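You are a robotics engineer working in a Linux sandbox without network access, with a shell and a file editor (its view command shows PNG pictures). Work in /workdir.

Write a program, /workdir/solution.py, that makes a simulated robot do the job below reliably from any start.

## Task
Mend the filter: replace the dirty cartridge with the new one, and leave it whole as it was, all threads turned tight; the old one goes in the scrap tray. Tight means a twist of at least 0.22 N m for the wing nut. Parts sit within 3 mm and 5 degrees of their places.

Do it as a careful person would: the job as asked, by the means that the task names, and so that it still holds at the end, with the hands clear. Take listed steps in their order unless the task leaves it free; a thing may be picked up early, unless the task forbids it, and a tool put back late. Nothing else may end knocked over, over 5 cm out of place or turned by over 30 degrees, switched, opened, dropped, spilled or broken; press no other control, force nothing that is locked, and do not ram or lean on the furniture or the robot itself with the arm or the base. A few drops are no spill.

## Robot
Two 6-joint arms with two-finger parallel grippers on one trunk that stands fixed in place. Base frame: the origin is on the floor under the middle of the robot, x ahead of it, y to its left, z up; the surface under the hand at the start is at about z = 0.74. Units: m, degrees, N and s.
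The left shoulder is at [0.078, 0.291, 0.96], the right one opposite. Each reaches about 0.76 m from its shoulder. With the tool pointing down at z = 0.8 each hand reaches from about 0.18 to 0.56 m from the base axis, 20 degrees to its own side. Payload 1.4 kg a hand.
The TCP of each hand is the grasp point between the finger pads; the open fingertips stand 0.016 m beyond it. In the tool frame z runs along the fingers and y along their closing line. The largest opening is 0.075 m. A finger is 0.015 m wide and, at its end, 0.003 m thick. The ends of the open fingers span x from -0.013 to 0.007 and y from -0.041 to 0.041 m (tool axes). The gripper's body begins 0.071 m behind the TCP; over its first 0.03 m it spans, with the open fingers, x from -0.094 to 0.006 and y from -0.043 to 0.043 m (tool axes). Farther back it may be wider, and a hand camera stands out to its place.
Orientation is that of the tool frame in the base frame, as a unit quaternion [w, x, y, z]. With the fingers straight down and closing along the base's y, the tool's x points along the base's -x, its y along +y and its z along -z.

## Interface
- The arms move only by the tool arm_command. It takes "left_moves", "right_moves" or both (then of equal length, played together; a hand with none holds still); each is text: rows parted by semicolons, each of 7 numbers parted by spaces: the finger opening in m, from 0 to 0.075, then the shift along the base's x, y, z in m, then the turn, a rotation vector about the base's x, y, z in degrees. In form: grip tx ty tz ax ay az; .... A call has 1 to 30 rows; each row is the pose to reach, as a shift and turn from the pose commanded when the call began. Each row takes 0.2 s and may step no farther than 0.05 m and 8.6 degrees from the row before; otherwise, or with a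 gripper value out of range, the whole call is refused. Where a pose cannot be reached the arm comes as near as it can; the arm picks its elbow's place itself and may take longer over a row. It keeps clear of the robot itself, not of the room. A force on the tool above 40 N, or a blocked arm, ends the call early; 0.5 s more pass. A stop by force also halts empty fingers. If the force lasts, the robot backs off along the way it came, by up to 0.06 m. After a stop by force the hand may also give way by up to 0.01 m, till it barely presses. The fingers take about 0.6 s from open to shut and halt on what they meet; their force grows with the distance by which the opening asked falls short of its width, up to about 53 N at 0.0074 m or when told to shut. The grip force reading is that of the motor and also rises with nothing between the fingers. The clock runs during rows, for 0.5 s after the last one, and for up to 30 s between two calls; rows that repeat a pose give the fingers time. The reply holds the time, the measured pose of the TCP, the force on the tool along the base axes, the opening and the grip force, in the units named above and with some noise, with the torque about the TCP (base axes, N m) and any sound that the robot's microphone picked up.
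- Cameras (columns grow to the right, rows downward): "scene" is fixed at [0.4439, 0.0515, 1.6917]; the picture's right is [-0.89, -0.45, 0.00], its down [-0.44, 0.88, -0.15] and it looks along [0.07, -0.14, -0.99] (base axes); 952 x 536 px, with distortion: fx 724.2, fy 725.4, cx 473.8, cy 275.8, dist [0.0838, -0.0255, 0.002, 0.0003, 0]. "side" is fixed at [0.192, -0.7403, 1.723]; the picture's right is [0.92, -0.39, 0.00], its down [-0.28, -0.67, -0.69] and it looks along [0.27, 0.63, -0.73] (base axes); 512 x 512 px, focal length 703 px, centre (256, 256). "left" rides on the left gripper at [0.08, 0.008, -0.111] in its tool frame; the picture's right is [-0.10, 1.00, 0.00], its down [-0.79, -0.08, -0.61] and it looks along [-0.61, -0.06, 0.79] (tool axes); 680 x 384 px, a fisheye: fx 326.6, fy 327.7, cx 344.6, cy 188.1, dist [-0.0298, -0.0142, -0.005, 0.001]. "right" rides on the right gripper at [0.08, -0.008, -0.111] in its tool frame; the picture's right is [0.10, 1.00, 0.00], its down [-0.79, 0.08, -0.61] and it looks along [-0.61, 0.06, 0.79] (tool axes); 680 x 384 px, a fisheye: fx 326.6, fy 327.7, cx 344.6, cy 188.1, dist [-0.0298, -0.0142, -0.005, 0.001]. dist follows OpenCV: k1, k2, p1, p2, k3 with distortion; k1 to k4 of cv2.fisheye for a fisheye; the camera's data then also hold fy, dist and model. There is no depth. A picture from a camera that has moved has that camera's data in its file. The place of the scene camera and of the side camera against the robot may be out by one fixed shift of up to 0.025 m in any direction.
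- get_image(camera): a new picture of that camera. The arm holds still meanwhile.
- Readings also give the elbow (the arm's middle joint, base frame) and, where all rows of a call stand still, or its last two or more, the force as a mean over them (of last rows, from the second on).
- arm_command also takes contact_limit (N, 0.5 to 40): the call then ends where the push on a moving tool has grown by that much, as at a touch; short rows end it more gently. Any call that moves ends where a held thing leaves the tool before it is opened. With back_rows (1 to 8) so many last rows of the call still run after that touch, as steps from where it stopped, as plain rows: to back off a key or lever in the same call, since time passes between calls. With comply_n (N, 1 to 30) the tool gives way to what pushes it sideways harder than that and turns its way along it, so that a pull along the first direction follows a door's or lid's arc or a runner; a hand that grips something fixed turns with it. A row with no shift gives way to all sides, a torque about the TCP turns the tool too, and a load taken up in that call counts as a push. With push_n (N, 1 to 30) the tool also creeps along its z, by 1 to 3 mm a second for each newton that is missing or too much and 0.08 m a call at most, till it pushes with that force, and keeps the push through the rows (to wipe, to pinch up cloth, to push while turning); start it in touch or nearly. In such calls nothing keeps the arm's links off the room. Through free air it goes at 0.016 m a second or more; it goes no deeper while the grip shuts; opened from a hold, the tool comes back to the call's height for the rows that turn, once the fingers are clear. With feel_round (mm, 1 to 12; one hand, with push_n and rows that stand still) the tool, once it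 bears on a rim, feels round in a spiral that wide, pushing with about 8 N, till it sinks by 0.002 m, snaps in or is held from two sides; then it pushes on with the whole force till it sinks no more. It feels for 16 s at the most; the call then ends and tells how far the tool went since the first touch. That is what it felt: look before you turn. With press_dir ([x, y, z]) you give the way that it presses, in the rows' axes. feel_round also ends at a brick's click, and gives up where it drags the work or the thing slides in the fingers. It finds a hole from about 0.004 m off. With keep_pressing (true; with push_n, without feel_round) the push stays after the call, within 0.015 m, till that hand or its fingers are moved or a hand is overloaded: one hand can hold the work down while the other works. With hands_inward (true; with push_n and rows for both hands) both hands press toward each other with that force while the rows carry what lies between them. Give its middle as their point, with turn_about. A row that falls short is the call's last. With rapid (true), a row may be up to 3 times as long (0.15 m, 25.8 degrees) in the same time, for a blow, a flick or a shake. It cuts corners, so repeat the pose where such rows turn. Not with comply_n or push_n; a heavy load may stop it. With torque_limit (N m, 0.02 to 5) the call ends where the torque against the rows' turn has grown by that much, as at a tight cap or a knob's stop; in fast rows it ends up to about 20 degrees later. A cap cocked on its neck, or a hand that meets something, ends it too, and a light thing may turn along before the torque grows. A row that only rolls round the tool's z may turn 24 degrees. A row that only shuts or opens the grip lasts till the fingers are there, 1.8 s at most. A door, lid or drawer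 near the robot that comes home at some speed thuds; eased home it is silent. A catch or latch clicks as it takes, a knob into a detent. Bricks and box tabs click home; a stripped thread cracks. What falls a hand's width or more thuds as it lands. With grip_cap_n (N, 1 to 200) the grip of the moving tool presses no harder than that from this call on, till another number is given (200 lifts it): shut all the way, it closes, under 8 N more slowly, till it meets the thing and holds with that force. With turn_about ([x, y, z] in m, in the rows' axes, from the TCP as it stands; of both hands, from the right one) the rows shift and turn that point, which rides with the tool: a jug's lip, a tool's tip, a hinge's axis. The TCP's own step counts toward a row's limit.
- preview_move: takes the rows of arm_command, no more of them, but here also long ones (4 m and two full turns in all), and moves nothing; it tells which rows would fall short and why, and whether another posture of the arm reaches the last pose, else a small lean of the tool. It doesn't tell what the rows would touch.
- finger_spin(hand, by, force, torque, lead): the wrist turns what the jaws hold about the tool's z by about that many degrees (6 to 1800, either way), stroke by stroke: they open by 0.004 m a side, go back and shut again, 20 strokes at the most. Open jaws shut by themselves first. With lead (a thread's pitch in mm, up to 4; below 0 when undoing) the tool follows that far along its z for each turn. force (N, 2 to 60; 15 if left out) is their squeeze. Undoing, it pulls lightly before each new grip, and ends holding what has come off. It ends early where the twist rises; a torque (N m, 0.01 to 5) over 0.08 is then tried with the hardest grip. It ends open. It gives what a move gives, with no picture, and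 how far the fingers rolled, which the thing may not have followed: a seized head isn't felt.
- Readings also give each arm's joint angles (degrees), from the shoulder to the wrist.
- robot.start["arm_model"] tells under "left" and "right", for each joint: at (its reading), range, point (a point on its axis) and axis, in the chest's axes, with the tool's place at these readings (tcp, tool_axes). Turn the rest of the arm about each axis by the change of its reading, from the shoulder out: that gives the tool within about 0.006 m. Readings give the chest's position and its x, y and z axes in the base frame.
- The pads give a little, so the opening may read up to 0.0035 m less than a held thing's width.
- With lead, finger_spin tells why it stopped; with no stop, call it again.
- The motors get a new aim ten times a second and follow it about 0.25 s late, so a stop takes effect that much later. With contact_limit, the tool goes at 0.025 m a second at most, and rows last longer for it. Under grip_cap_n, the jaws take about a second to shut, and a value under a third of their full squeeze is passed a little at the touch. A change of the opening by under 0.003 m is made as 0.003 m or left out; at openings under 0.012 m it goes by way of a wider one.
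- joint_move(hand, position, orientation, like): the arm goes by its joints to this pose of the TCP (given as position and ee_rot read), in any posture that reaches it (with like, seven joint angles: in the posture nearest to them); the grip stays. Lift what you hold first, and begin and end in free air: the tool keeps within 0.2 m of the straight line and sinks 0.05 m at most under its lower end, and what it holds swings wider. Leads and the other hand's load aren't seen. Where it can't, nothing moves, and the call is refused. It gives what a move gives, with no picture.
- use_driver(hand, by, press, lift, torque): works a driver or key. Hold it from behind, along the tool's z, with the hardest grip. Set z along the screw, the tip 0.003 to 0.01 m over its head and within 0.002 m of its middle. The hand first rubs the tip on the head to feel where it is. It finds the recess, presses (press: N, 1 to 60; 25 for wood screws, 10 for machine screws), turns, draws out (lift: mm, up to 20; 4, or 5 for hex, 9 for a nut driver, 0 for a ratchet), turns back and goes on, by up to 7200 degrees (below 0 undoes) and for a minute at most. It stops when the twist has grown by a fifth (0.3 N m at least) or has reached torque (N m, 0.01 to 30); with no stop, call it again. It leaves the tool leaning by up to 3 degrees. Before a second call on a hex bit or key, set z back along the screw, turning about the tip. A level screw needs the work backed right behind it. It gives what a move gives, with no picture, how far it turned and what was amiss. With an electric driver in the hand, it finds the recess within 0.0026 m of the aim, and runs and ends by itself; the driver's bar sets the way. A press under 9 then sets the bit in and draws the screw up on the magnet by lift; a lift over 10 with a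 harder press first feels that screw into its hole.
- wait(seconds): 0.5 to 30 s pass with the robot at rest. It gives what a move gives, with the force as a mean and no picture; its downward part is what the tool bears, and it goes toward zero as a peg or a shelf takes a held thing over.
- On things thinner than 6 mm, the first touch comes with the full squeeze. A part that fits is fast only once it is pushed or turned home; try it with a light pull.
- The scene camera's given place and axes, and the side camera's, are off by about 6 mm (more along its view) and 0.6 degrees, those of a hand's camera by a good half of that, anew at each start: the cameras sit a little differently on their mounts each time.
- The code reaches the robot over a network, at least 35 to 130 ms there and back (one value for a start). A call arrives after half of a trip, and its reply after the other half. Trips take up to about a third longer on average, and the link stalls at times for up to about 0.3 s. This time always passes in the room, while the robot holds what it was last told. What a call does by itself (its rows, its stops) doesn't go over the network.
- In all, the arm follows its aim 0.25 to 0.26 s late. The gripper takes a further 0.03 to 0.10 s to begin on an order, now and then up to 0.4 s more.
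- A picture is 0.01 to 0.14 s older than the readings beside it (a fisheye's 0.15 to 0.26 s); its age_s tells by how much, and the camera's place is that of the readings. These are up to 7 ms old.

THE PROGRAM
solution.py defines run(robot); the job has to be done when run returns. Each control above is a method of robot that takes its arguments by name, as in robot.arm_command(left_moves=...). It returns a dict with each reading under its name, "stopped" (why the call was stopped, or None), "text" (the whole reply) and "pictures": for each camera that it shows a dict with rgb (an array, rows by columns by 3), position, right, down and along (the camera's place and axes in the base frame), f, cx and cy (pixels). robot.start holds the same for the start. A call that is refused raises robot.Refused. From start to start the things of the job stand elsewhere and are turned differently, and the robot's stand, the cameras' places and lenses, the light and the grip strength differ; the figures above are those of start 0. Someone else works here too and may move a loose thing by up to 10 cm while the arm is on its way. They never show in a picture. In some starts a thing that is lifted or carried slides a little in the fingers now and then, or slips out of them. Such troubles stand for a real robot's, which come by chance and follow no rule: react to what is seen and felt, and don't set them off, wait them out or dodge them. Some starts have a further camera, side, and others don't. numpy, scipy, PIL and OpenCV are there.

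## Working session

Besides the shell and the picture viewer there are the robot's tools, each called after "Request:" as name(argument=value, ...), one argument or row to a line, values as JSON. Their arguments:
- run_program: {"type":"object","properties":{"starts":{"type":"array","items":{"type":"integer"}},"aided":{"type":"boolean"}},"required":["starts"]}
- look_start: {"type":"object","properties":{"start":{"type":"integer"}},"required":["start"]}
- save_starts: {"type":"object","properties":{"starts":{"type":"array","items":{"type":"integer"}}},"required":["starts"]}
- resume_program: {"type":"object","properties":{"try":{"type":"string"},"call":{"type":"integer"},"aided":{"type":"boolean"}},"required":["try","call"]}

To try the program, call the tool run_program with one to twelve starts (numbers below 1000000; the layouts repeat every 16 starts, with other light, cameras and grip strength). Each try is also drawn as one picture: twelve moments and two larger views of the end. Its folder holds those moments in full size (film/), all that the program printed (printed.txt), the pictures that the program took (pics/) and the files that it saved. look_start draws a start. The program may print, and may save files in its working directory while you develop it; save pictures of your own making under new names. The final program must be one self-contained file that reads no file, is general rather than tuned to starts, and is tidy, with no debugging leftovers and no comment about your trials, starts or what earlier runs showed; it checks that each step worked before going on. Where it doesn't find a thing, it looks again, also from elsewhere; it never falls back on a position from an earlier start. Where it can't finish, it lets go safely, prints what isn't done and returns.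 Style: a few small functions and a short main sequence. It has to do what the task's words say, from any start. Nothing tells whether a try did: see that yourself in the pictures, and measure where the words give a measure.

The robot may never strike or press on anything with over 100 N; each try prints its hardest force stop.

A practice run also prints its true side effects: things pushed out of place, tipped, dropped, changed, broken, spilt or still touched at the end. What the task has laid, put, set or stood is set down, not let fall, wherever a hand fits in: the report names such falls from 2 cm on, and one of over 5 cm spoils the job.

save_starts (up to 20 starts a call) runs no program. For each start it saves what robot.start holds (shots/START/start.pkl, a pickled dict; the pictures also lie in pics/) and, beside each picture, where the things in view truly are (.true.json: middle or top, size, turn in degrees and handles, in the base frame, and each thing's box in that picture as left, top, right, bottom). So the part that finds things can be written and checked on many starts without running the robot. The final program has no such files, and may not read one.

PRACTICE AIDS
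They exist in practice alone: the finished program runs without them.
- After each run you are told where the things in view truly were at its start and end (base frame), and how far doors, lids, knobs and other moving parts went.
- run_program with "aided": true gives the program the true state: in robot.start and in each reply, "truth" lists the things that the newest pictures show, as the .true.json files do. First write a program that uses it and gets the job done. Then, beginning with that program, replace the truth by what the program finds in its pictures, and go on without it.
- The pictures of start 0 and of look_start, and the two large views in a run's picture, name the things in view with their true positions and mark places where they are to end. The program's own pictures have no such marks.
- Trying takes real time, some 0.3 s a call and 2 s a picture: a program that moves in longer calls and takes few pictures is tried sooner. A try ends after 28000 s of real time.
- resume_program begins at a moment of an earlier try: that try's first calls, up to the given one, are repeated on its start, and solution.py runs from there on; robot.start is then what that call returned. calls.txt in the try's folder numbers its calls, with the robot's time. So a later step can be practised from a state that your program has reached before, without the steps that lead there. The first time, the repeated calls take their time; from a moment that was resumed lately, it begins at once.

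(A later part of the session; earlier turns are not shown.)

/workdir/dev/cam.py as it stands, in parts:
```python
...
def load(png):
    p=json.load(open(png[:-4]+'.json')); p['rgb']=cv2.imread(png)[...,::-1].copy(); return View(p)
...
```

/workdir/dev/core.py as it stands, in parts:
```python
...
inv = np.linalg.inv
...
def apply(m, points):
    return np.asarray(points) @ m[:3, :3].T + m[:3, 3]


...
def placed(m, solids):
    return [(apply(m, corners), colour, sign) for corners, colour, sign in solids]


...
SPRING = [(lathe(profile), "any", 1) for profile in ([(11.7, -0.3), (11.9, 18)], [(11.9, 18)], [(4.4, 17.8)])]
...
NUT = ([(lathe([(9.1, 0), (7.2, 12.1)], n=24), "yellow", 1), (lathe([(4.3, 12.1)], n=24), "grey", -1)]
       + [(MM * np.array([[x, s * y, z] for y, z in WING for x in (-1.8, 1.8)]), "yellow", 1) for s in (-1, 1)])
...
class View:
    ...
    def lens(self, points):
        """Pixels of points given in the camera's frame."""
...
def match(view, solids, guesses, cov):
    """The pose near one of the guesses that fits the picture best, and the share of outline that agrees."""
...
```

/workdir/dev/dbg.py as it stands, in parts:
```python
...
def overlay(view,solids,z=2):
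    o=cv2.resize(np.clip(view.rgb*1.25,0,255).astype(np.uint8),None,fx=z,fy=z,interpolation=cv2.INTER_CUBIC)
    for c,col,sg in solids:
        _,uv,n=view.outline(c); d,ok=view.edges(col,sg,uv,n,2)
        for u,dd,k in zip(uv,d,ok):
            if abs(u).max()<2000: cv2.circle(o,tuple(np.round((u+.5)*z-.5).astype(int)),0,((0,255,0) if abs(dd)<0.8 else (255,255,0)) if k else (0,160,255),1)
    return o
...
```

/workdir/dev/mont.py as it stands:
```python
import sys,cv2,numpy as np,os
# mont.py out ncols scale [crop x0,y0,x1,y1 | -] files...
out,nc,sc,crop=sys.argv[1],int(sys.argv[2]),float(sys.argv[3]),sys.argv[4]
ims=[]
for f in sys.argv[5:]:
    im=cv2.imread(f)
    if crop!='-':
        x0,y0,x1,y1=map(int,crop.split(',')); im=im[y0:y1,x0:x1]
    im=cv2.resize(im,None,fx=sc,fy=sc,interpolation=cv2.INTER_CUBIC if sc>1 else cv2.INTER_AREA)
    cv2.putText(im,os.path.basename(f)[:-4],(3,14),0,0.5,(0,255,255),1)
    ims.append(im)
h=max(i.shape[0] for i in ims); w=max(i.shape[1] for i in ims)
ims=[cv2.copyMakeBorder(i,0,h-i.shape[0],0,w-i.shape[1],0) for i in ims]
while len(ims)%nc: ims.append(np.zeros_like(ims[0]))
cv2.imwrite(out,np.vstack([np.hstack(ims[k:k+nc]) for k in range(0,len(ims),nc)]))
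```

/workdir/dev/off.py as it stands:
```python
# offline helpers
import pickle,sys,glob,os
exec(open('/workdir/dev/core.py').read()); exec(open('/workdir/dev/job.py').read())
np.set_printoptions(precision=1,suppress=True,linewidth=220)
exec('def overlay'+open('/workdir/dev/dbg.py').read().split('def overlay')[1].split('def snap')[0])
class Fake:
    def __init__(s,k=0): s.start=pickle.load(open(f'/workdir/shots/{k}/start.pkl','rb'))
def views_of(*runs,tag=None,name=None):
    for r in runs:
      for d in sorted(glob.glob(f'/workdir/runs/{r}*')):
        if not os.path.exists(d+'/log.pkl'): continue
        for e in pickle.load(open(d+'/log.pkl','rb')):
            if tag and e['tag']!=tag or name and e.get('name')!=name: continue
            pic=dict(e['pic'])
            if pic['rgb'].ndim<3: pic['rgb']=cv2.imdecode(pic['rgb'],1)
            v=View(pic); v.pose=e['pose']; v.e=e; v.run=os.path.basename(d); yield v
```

View /tmp/m.png

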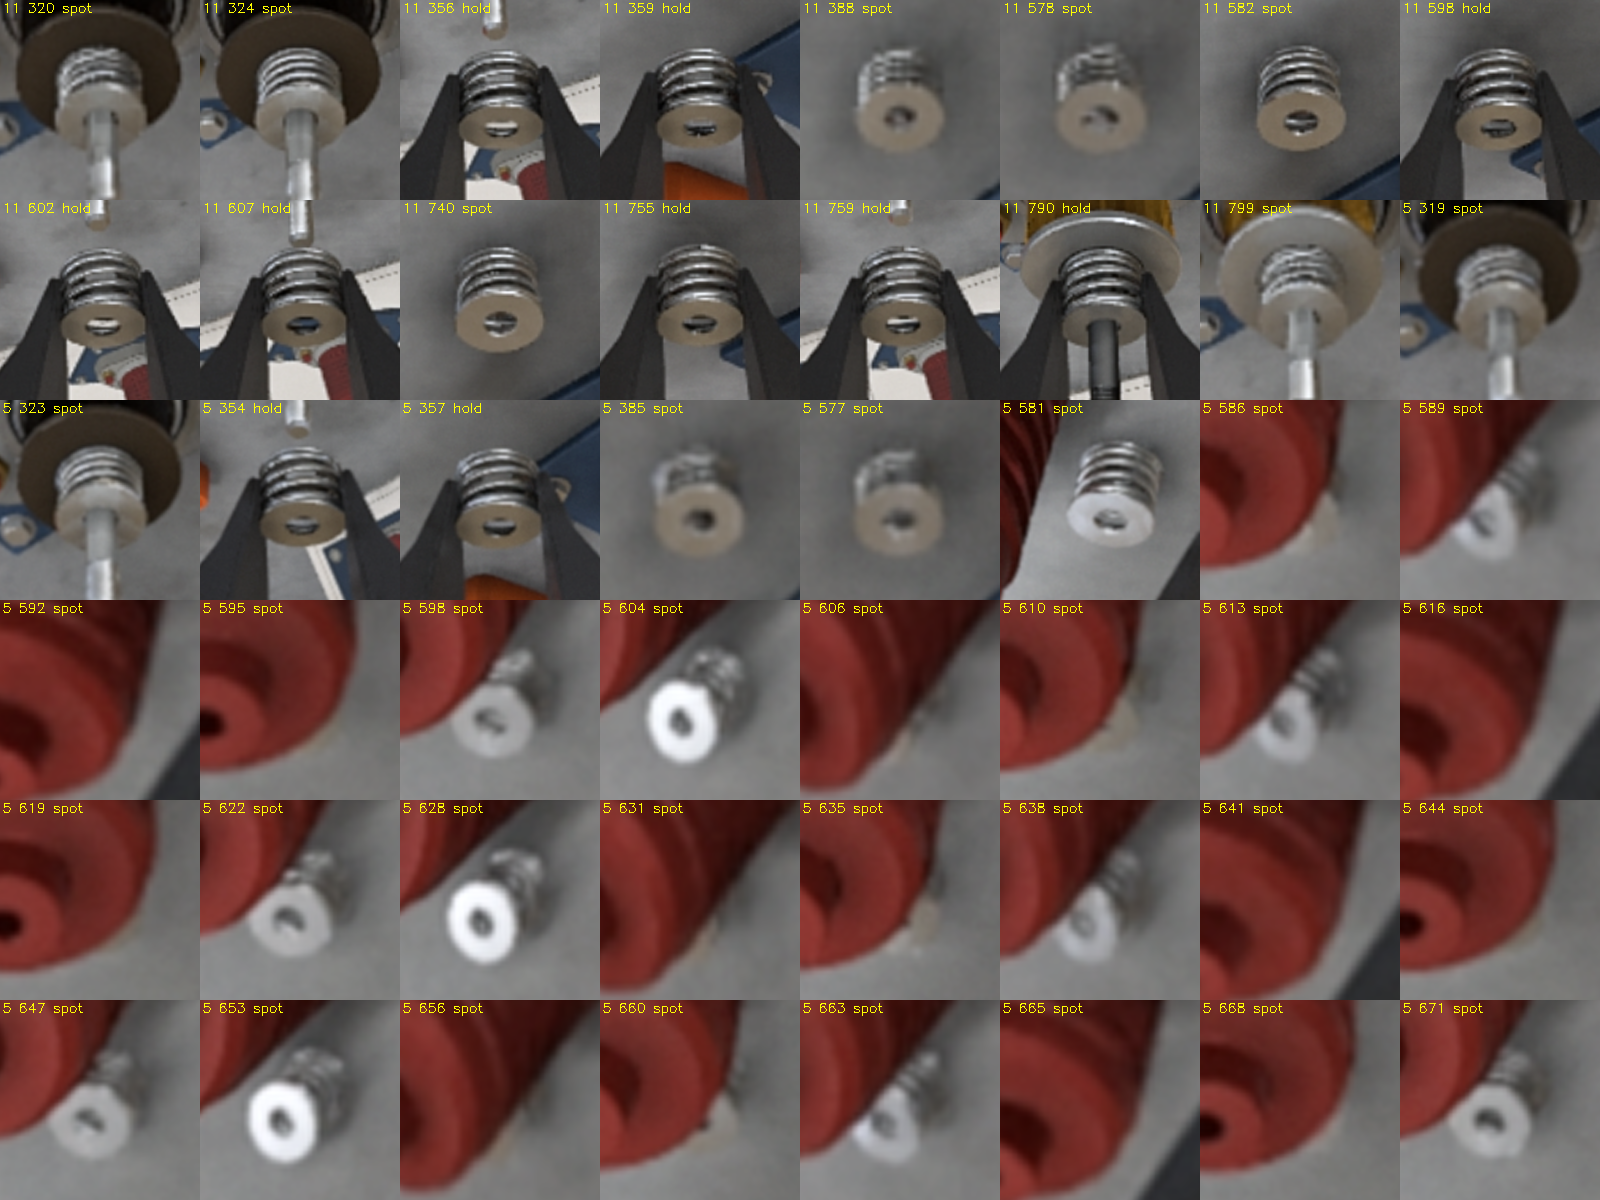

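```bash
cd /workdir/runs; for k in 2 4 5 6 7 8 9 11 12 13 14; do grep -B2 -m1 "hold wing" 015_start$k/printed.txt | cut -c1-150; done; python3 ../dev/mont.py /tmp/m.png 3 0.4 - $(ls 015_start{2,8,13}/*tray.jpg) $(ls 015_start4/*hold_dirty.jpg 015_start12/*hold_dirty.jpg) ; python3 - <<'E'
import pickle
l=pickle.load(open('/workdir/runs/015_start9/log.pkl','rb'))
for k,v in l[-1]['truth'].items(): print(k,v)
E
```

```text
  [183] nut wing nut [  0.    0.  117.2] yaw 130 tilt 0.0 share [0.53] marks 0.27 true [0.0, -0.0, 128.0, 39.0, 0] err [ 0.   0.  -0.8] 
  [202] nut wing nut [  0.    0.  117.9] yaw 131 tilt 0.0 share [0.55] marks 0.26 true [0.0, -0.0, 128.0, -140.0, 0] err [ 0.   0.  -0.1] 
  [212] hold wing nut [  1.2   0.7 141.9] yaw 40 tilt 0.3 share [0.55] marks 0.21 true [-1.0, 1.0, 154.0, -50.0, 0] err [ 2.2 -0.4 -2.1] moved [-2.1 -
  [185] nut wing nut [  0.    0.  117.2] yaw 129 tilt 0.0 share [0.58] marks 0.28 true [0.0, -0.0, 128.0, 38.0, 0] err [ 0.   0.  -0.8] 
  [201] nut wing nut [  0.    0.  117.8] yaw 129 tilt 0.0 share [0.6] marks 0.29 true [0.0, -0.0, 128.0, -142.0, 0] err [ 0.   0.  -0.2] 
  [210] hold wing nut [  1.4  -0.3 145.8] yaw 38 tilt 0.2 share [0.58] marks 0.28 true [-1.0, -0.0, 157.0, -52.0, 1] err [ 2.4 -0.4 -1.2] moved [-2.5 
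  [184] nut wing nut [  0.    0.  117.3] yaw 129 tilt 0.0 share [0.54] marks 0.26 true [0.0, -0.0, 128.0, 37.0, 0] err [ 0.   0.  -0.7] 
  [200] nut wing nut [  0.   0. 118.] yaw 127 tilt 0.0 share [0.58] marks 0.26 true [0.0, -0.0, 128.0, -144.0, 0] err [0. 0. 0.] 
  [209] hold wing nut [  0.5   0.1 147. ] yaw 38 tilt 0.7 share [0.61] marks 0.24 true [-1.0, 1.0, 159.0, -53.0, 1] err [ 1.4 -0.9 -2. ] moved [-2.1 -
  [186] nut wing nut [  0.    0.  117.3] yaw 131 tilt 0.0 share [0.51] marks 0.26 true [0.0, -0.0, 128.0, 40.0, 0] err [ 0.   0.  -0.7] 
  [203] nut wing nut [  0.    0.  117.9] yaw 132 tilt 0.0 share [0.5] marks 0.26 true [0.0, -0.0, 128.0, -140.0, 0] err [ 0.   0.  -0.1] 
  [214] hold wing nut [  0.2   0.7 141.5] yaw 40 tilt 0.5 share [0.56] marks 0.24 true [-1.0, 1.0, 153.0, -50.0, 1] err [ 1.2 -0.3 -1.5] moved [-2.  -
  [202] nut wing nut [  0.    0.  117.8] yaw 131 tilt 0.0 share [0.59] marks 0.29 true [0.0, -0.0, 128.0, -140.0, 0] err [ 0.   0.  -0.2] 
  [218] nut wing nut [  0.    0.  118.1] yaw 132 tilt 0.0 share [0.58] marks 0.28 true [0.0, -0.0, 129.0, 40.0, 0] err [ 0.   0.  -0.9] 
  [227] hold wing nut [  2.8  -1.7 148.6] yaw 39 tilt 0.6 share [0.55] marks 0.23 true [-2.0, 1.0, 157.0, 130.0, 2] err [ 4.8 -2.6  1.6] moved [-1.1 -
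  [187] nut wing nut [  0.    0.  117.2] yaw 130 tilt 0.0 share [0.58] marks 0.28 true [0.0, -0.0, 128.0, 39.0, 0] err [ 0.   0.  -0.8] 
  [204] nut wing nut [  0.    0.  117.8] yaw 130 tilt 0.0 share [0.59] marks 0.27 true [0.0, -0.0, 128.0, -141.0, 0] err [ 0.   0.  -0.2] 
  [215] hold wing nut [  0.5   0.3 144.3] yaw 40 tilt 1.3 share [0.58] marks 0.22 true [0.0, -0.0, 156.0, -51.0, 0] err [ 0.4  0.1 -1.7] moved [-0.9 -
  [188] nut wing nut [  0.    0.  117.3] yaw 130 tilt 0.0 share [0.57] marks 0.27 true [0.0, -0.0, 128.0, 39.0, 0] err [ 0.   0.  -0.7] 
  [205] nut wing nut [  0.    0.  117.9] yaw 131 tilt 0.0 share [0.54] marks 0.27 true [0.0, -0.0, 128.0, -141.0, 0] err [ 0.   0.  -0.1] 
  [214] hold wing nut [  1.   -0.9 146.9] yaw 39 tilt 0.3 share [0.6] marks 0.21 true [0.0, -0.0, 158.0, -51.0, 1] err [ 1.  -0.9 -1.1] moved [-0.3 -1
  [186] nut wing nut [  0.    0.  117.1] yaw 130 tilt 0.0 share [0.58] marks 0.29 true [0.0, -0.0, 128.0, 39.0, 0] err [ 0.   0.  -0.9] 
  [202] nut wing nut [  0.    0.  117.8] yaw 131 tilt 0.0 share [0.58] marks 0.29 true [0.0, -0.0, 128.0, -141.0, 0] err [ 0.   0.  -0.2] 
  [212] hold wing nut [ -0.1   0.6 143. ] yaw 40 tilt 0.1 share [0.65] marks 0.25 true [-1.0, 1.0, 155.0, -50.0, 1] err [ 0.8 -0.4 -2. ] moved [-1.  -
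  [181] nut wing nut [  0.    0.  117.2] yaw 130 tilt 0.0 share [0.55] marks 0.29 true [0.0, -0.0, 128.0, 39.0, 0] err [ 0.   0.  -0.8] 
  [197] nut wing nut [  0.    0.  117.8] yaw 128 tilt 0.0 share [0.58] marks 0.28 true [0.0, -0.0, 128.0, -143.0, 0] err [ 0.   0.  -0.2] 
  [208] hold wing nut [  1.   -0.  143.4] yaw 39 tilt 2.6 share [0.54] marks 0.27 true [-1.0, 1.0, 155.0, -51.0, 1] err [ 2.3 -0.7 -1.6] moved [-1.3 -
  [199] nut wing nut [  0.    0.  117.7] yaw 129 tilt 0.0 share [0.59] marks 0.28 true [0.0, -0.0, 128.0, -142.0, 0] err [ 0.   0.  -0.3] 
  [215] nut wing nut [  0.    0.  118.1] yaw 129 tilt 0.0 share [0.58] marks 0.28 true [0.0, -0.0, 129.0, 38.0, 0] err [ 0.   0.  -0.9] 
  [222] hold wing nut [  2.2  -0.8 141.5] yaw 40 tilt 1.1 share [0.61] marks 0.22 true [1.0, -0.0, 153.0, 129.0, 3] err [ 1.4 -0.7 -1.5] moved [-1.6 -
  [174] nut wing nut [  0.    0.  117.2] yaw 129 tilt 0.0 share [0.54] marks 0.28 true [0.0, -0.0, 128.0, 38.0, 0] err [ 0.   0.  -0.8] 
  [191] nut wing nut [  0.    0.  117.9] yaw 130 tilt 0.0 share [0.55] marks 0.28 true [0.0, -0.0, 128.0, -141.0, 0] err [ 0.   0.  -0.1] 
  [201] hold wing nut [  1.8   0.1 145.5] yaw 39 tilt 0.6 share [0.61] marks 0.26 true [0.0, 1.0, 158.0, -51.0, 0] err [ 1.8 -0.9 -2.5] moved [-2.3 -0
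new cartridge {'name': 'new cartridge', 'centre': [0.554, 0.199, 0.762], 'size': [0.047, 0.047, 0.044], 'yaw': -117.0, 'tilt': 0, 'foot_top_z': [0.74, 0.784]}
finned filter cover {'name': 'finned filter cover', 'centre': [0.264, 0.018, 0.773], 'size': [0.065, 0.065, 0.081], 'yaw': -88.0, 'tilt': 90, 'foot_top_z': [0.733, 0.812]}
wing nut {'name': 'wing nut', 'centre': [0.385, 0.082, 0.75], 'size': [0.04, 0.019, 0.02], 'yaw': -124.0, 'tilt': 0, 'foot_top_z': [0.74, 0.76]}
scrap {'name': 'scrap', 'top': [0.55, -0.18, 0.744], 'size': [0.144, 0.114], 'yaw': -90.0}
front sprocket {'name': 'front sprocket', 'centre': [0.28, 0.17, 0.748], 'size': [0.063, 0.062, 0.016], 'yaw': -78.0, 'tilt': 0, 'foot_top_z': [0.74, 0.756]}
smallest silver gear {'name': 'smallest silver gear', 'centre': [0.34, 0.29, 0.749], 'size': [0.04, 0.039, 0.018], 'yaw': -94.0, 'tilt': 0, 'foot_top_z': [0.74, 0.758]}
scrap tray {'name': 'scrap tray', 'centre': [0.55, -0.18, 0.756], 'size': [0.15, 0.12, 0.032], 'yaw': -90.0, 'tilt': 0, 'foot_top_z': [0.74, 0.772]}
leaflet {'name': 'leaflet', 'centre': [0.738, 0.056, 0.873], 'size': [0.42, 0.193, 0.265], 'yaw': -94.0, 'tilt': 0, 'foot_top_z': [0.74, 1.005]}
filter spring {'name': 'filter spring', 'centre': [0.5, 0.05, 0.823], 'size': [0.024, 0.024, 0.018], 'yaw': -90.0, 'tilt': 0, 'foot_top_z': [0.814, 0.832]}
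dirty cartridge {'name': 'dirty cartridge', 'centre': [0.5, 0.05, 0.792], 'size': [0.047, 0.047, 0.044], 'yaw': -90.0, 'tilt': 0, 'foot_top_z': [0.77, 0.814]}
```

View /tmp/m.png

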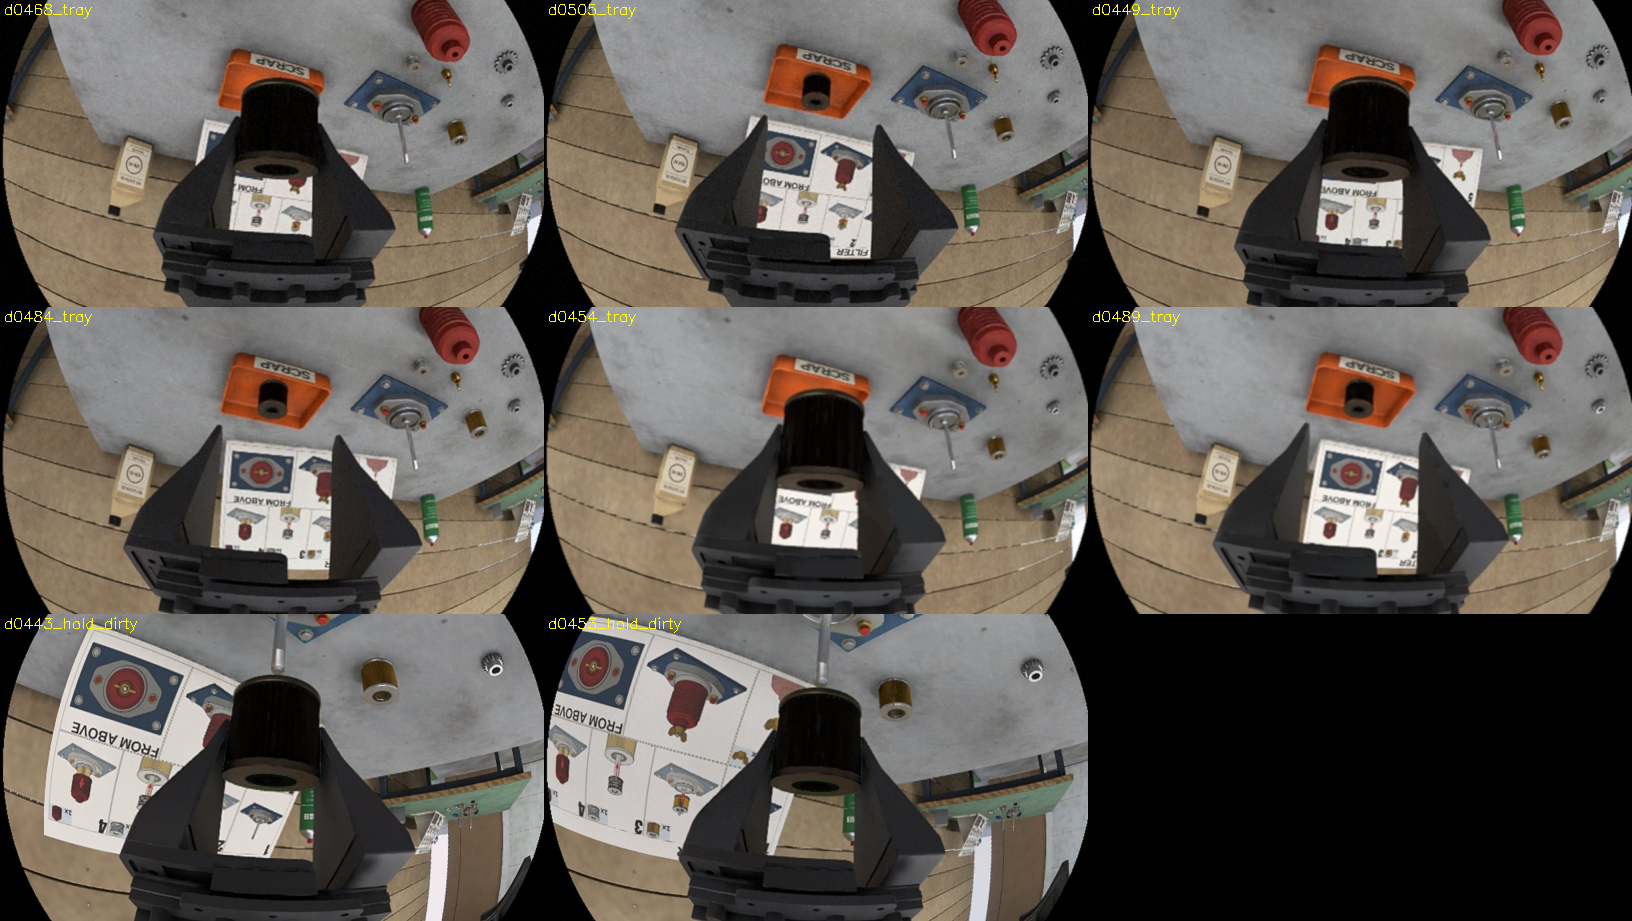

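```bash
cd /workdir/dev; cat > /tmp/s1.py <<'E'
import re,glob,collections,numpy as np
np.set_printoptions(precision=1,suppress=True)
S=collections.defaultdict(list); pecks=collections.defaultdict(list)
for f in sorted(glob.glob('/workdir/runs/01[45]_start*/printed.txt')):
    step=None; n=0
    for l in open(f):
        if l.startswith('STEP'):
            if step in (9,10,11,12): pecks[step].append(n)
            step=int(l.split()[1]); n=0
        m=re.match(r'\s+\[\d+\] (hold|spot) ([a-z ]+) \[(.*?)\] yaw (\S+) tilt (\S+) .* true \[(.*?)\] err \[(.*?)\]',l)
        if not m: continue
        p=np.array(m[3].split(),float); e=np.array(m[7].split(),float)
        if m[1]=='hold': n+=1
        if abs(e).max()>6: continue
        a=np.radians(float(m[4]) if m[1]=='hold' else 0); e2=np.r_[e[0]*np.cos(a)+e[1]*np.sin(a),-e[0]*np.sin(a)+e[1]*np.cos(a),e[2]]
        where='table' if np.hypot(*p[:2])>20 else 'high' if p[2]>122 else 'low'
        S[m[2],m[1],where].append(e2)
for k in sorted(S): print(k,len(S[k]),np.mean(S[k],0),np.std(S[k],0))
print(dict(pecks))
E
python3 /tmp/s1.py
```

```text
('cover', 'hold', 'high') 24 [ 0.5 -0.2 -1. ] [0.5 0.6 0.5]
('cover', 'hold', 'low') 24 [ 0.2  0.3 -0.2] [0.5 0.3 0.5]
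('cover', 'hold', 'table') 24 [-0.8 -0.9  0.1] [0.7 0.4 0.5]
('cover', 'spot', 'low') 37 [-0.4 -0.   0.7] [0.4 0.3 0.3]
('cover', 'spot', 'table') 39 [-0.7 -0.1  0.4] [0.5 0.6 0.2]
('dirty cartridge', 'hold', 'high') 12 [ 0.9 -0.6 -1.5] [0.5 0.3 1.1]
('dirty cartridge', 'hold', 'table') 10 [ 1.6 -1.5 -1.2] [0.7 0.4 0.7]
('dirty cartridge', 'spot', 'low') 26 [ 0.6  0.1 -1. ] [0.5 0.2 0.3]
('dirty cartridge', 'spot', 'table') 12 [ 2.5 -0.3 -4.1] [0.4 0.6 0.1]
('new cartridge', 'hold', 'high') 12 [-0.2  0.3 -0.5] [0.6 0.3 0.6]
('new cartridge', 'hold', 'low') 24 [-0.1  0.1 -0.1] [0.6 0.3 0.3]
('new cartridge', 'hold', 'table') 12 [-1.1  1.3 -0.3] [0.6 0.4 0.6]
('new cartridge', 'spot', 'low') 12 [-0.2  0.3  0.3] [0.3 0.2 0.4]
('new cartridge', 'spot', 'table') 23 [-0.   0.5 -0.2] [0.4 0.4 0.2]
('spring', 'hold', 'high') 33 [ 2.2  0.3 -1.7] [0.7 0.4 0.5]
('spring', 'hold', 'low') 11 [ 2.3  0.3 -1.3] [0.5 0.2 0.2]
('spring', 'hold', 'table') 24 [ 1.1 -0.5 -0.7] [0.9 0.3 0.6]
('spring', 'spot', 'low') 35 [-0.2  0.2 -0. ] [0.4 0.3 0.4]
('spring', 'spot', 'table') 37 [-0.3 -0.1 -0.1] [0.5 0.3 0.1]
('wing nut', 'hold', 'high') 42 [ 1.  -0.2 -1.4] [0.8 1.2 0.8]
('wing nut', 'hold', 'low') 12 [ 0.6 -0.  -1.2] [0.5 0.9 0.6]
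('wing nut', 'hold', 'table') 24 [-0.3 -0.4 -0.5] [0.6 0.6 0.6]
('wing nut', 'spot', 'low') 24 [ 0.4 -0.1 -0.8] [0.2 0.4 0.3]
('wing nut', 'spot', 'table') 35 [-0.1 -0.1 -0.1] [0.4 0.5 0.1]
{9: [4, 4, 4, 4, 4, 4, 4, 4, 4, 4, 4, 4], 10: [5, 3, 17, 3, 3, 5, 3, 3, 3, 7, 5], 11: [4, 6, 4, 5, 4, 4, 4, 4, 4, 4, 4], 12: [3, 3, 3, 9, 5, 7, 5, 3, 3]}
```

```bash
cd /workdir/dev; cat > /tmp/v2.py <<'E'
exec(open('/workdir/dev/off.py').read())
tiles=[]
for name,tn,sol,h in (('spring','filter spring',SPRING,.018),('wing nut','wing nut',NUT,.02)):
  vs=list(views_of('015_start8','015_start13',name=name,tag='hold'))
  for v in vs[:2]+vs[3:5]+vs[-2:]:
    at=v.e['at']
    c=apply(at,[0,0,h/2])
    uv=v.lens(apply(inv(v.pose),c)).astype(int)
    o=overlay(v,placed(inv(v.pose)@at,sol),z=4)
    tiles.append(o[uv[1]*4-220:uv[1]*4+220,uv[0]*4-270:uv[0]*4+270])
cv2.imwrite('/tmp/m.png',np.vstack([np.hstack(tiles[i:i+3]) for i in range(0,len(tiles),3)])[...,::-1])
E
python3 /tmp/v2.py
```

```text
(no output)
```

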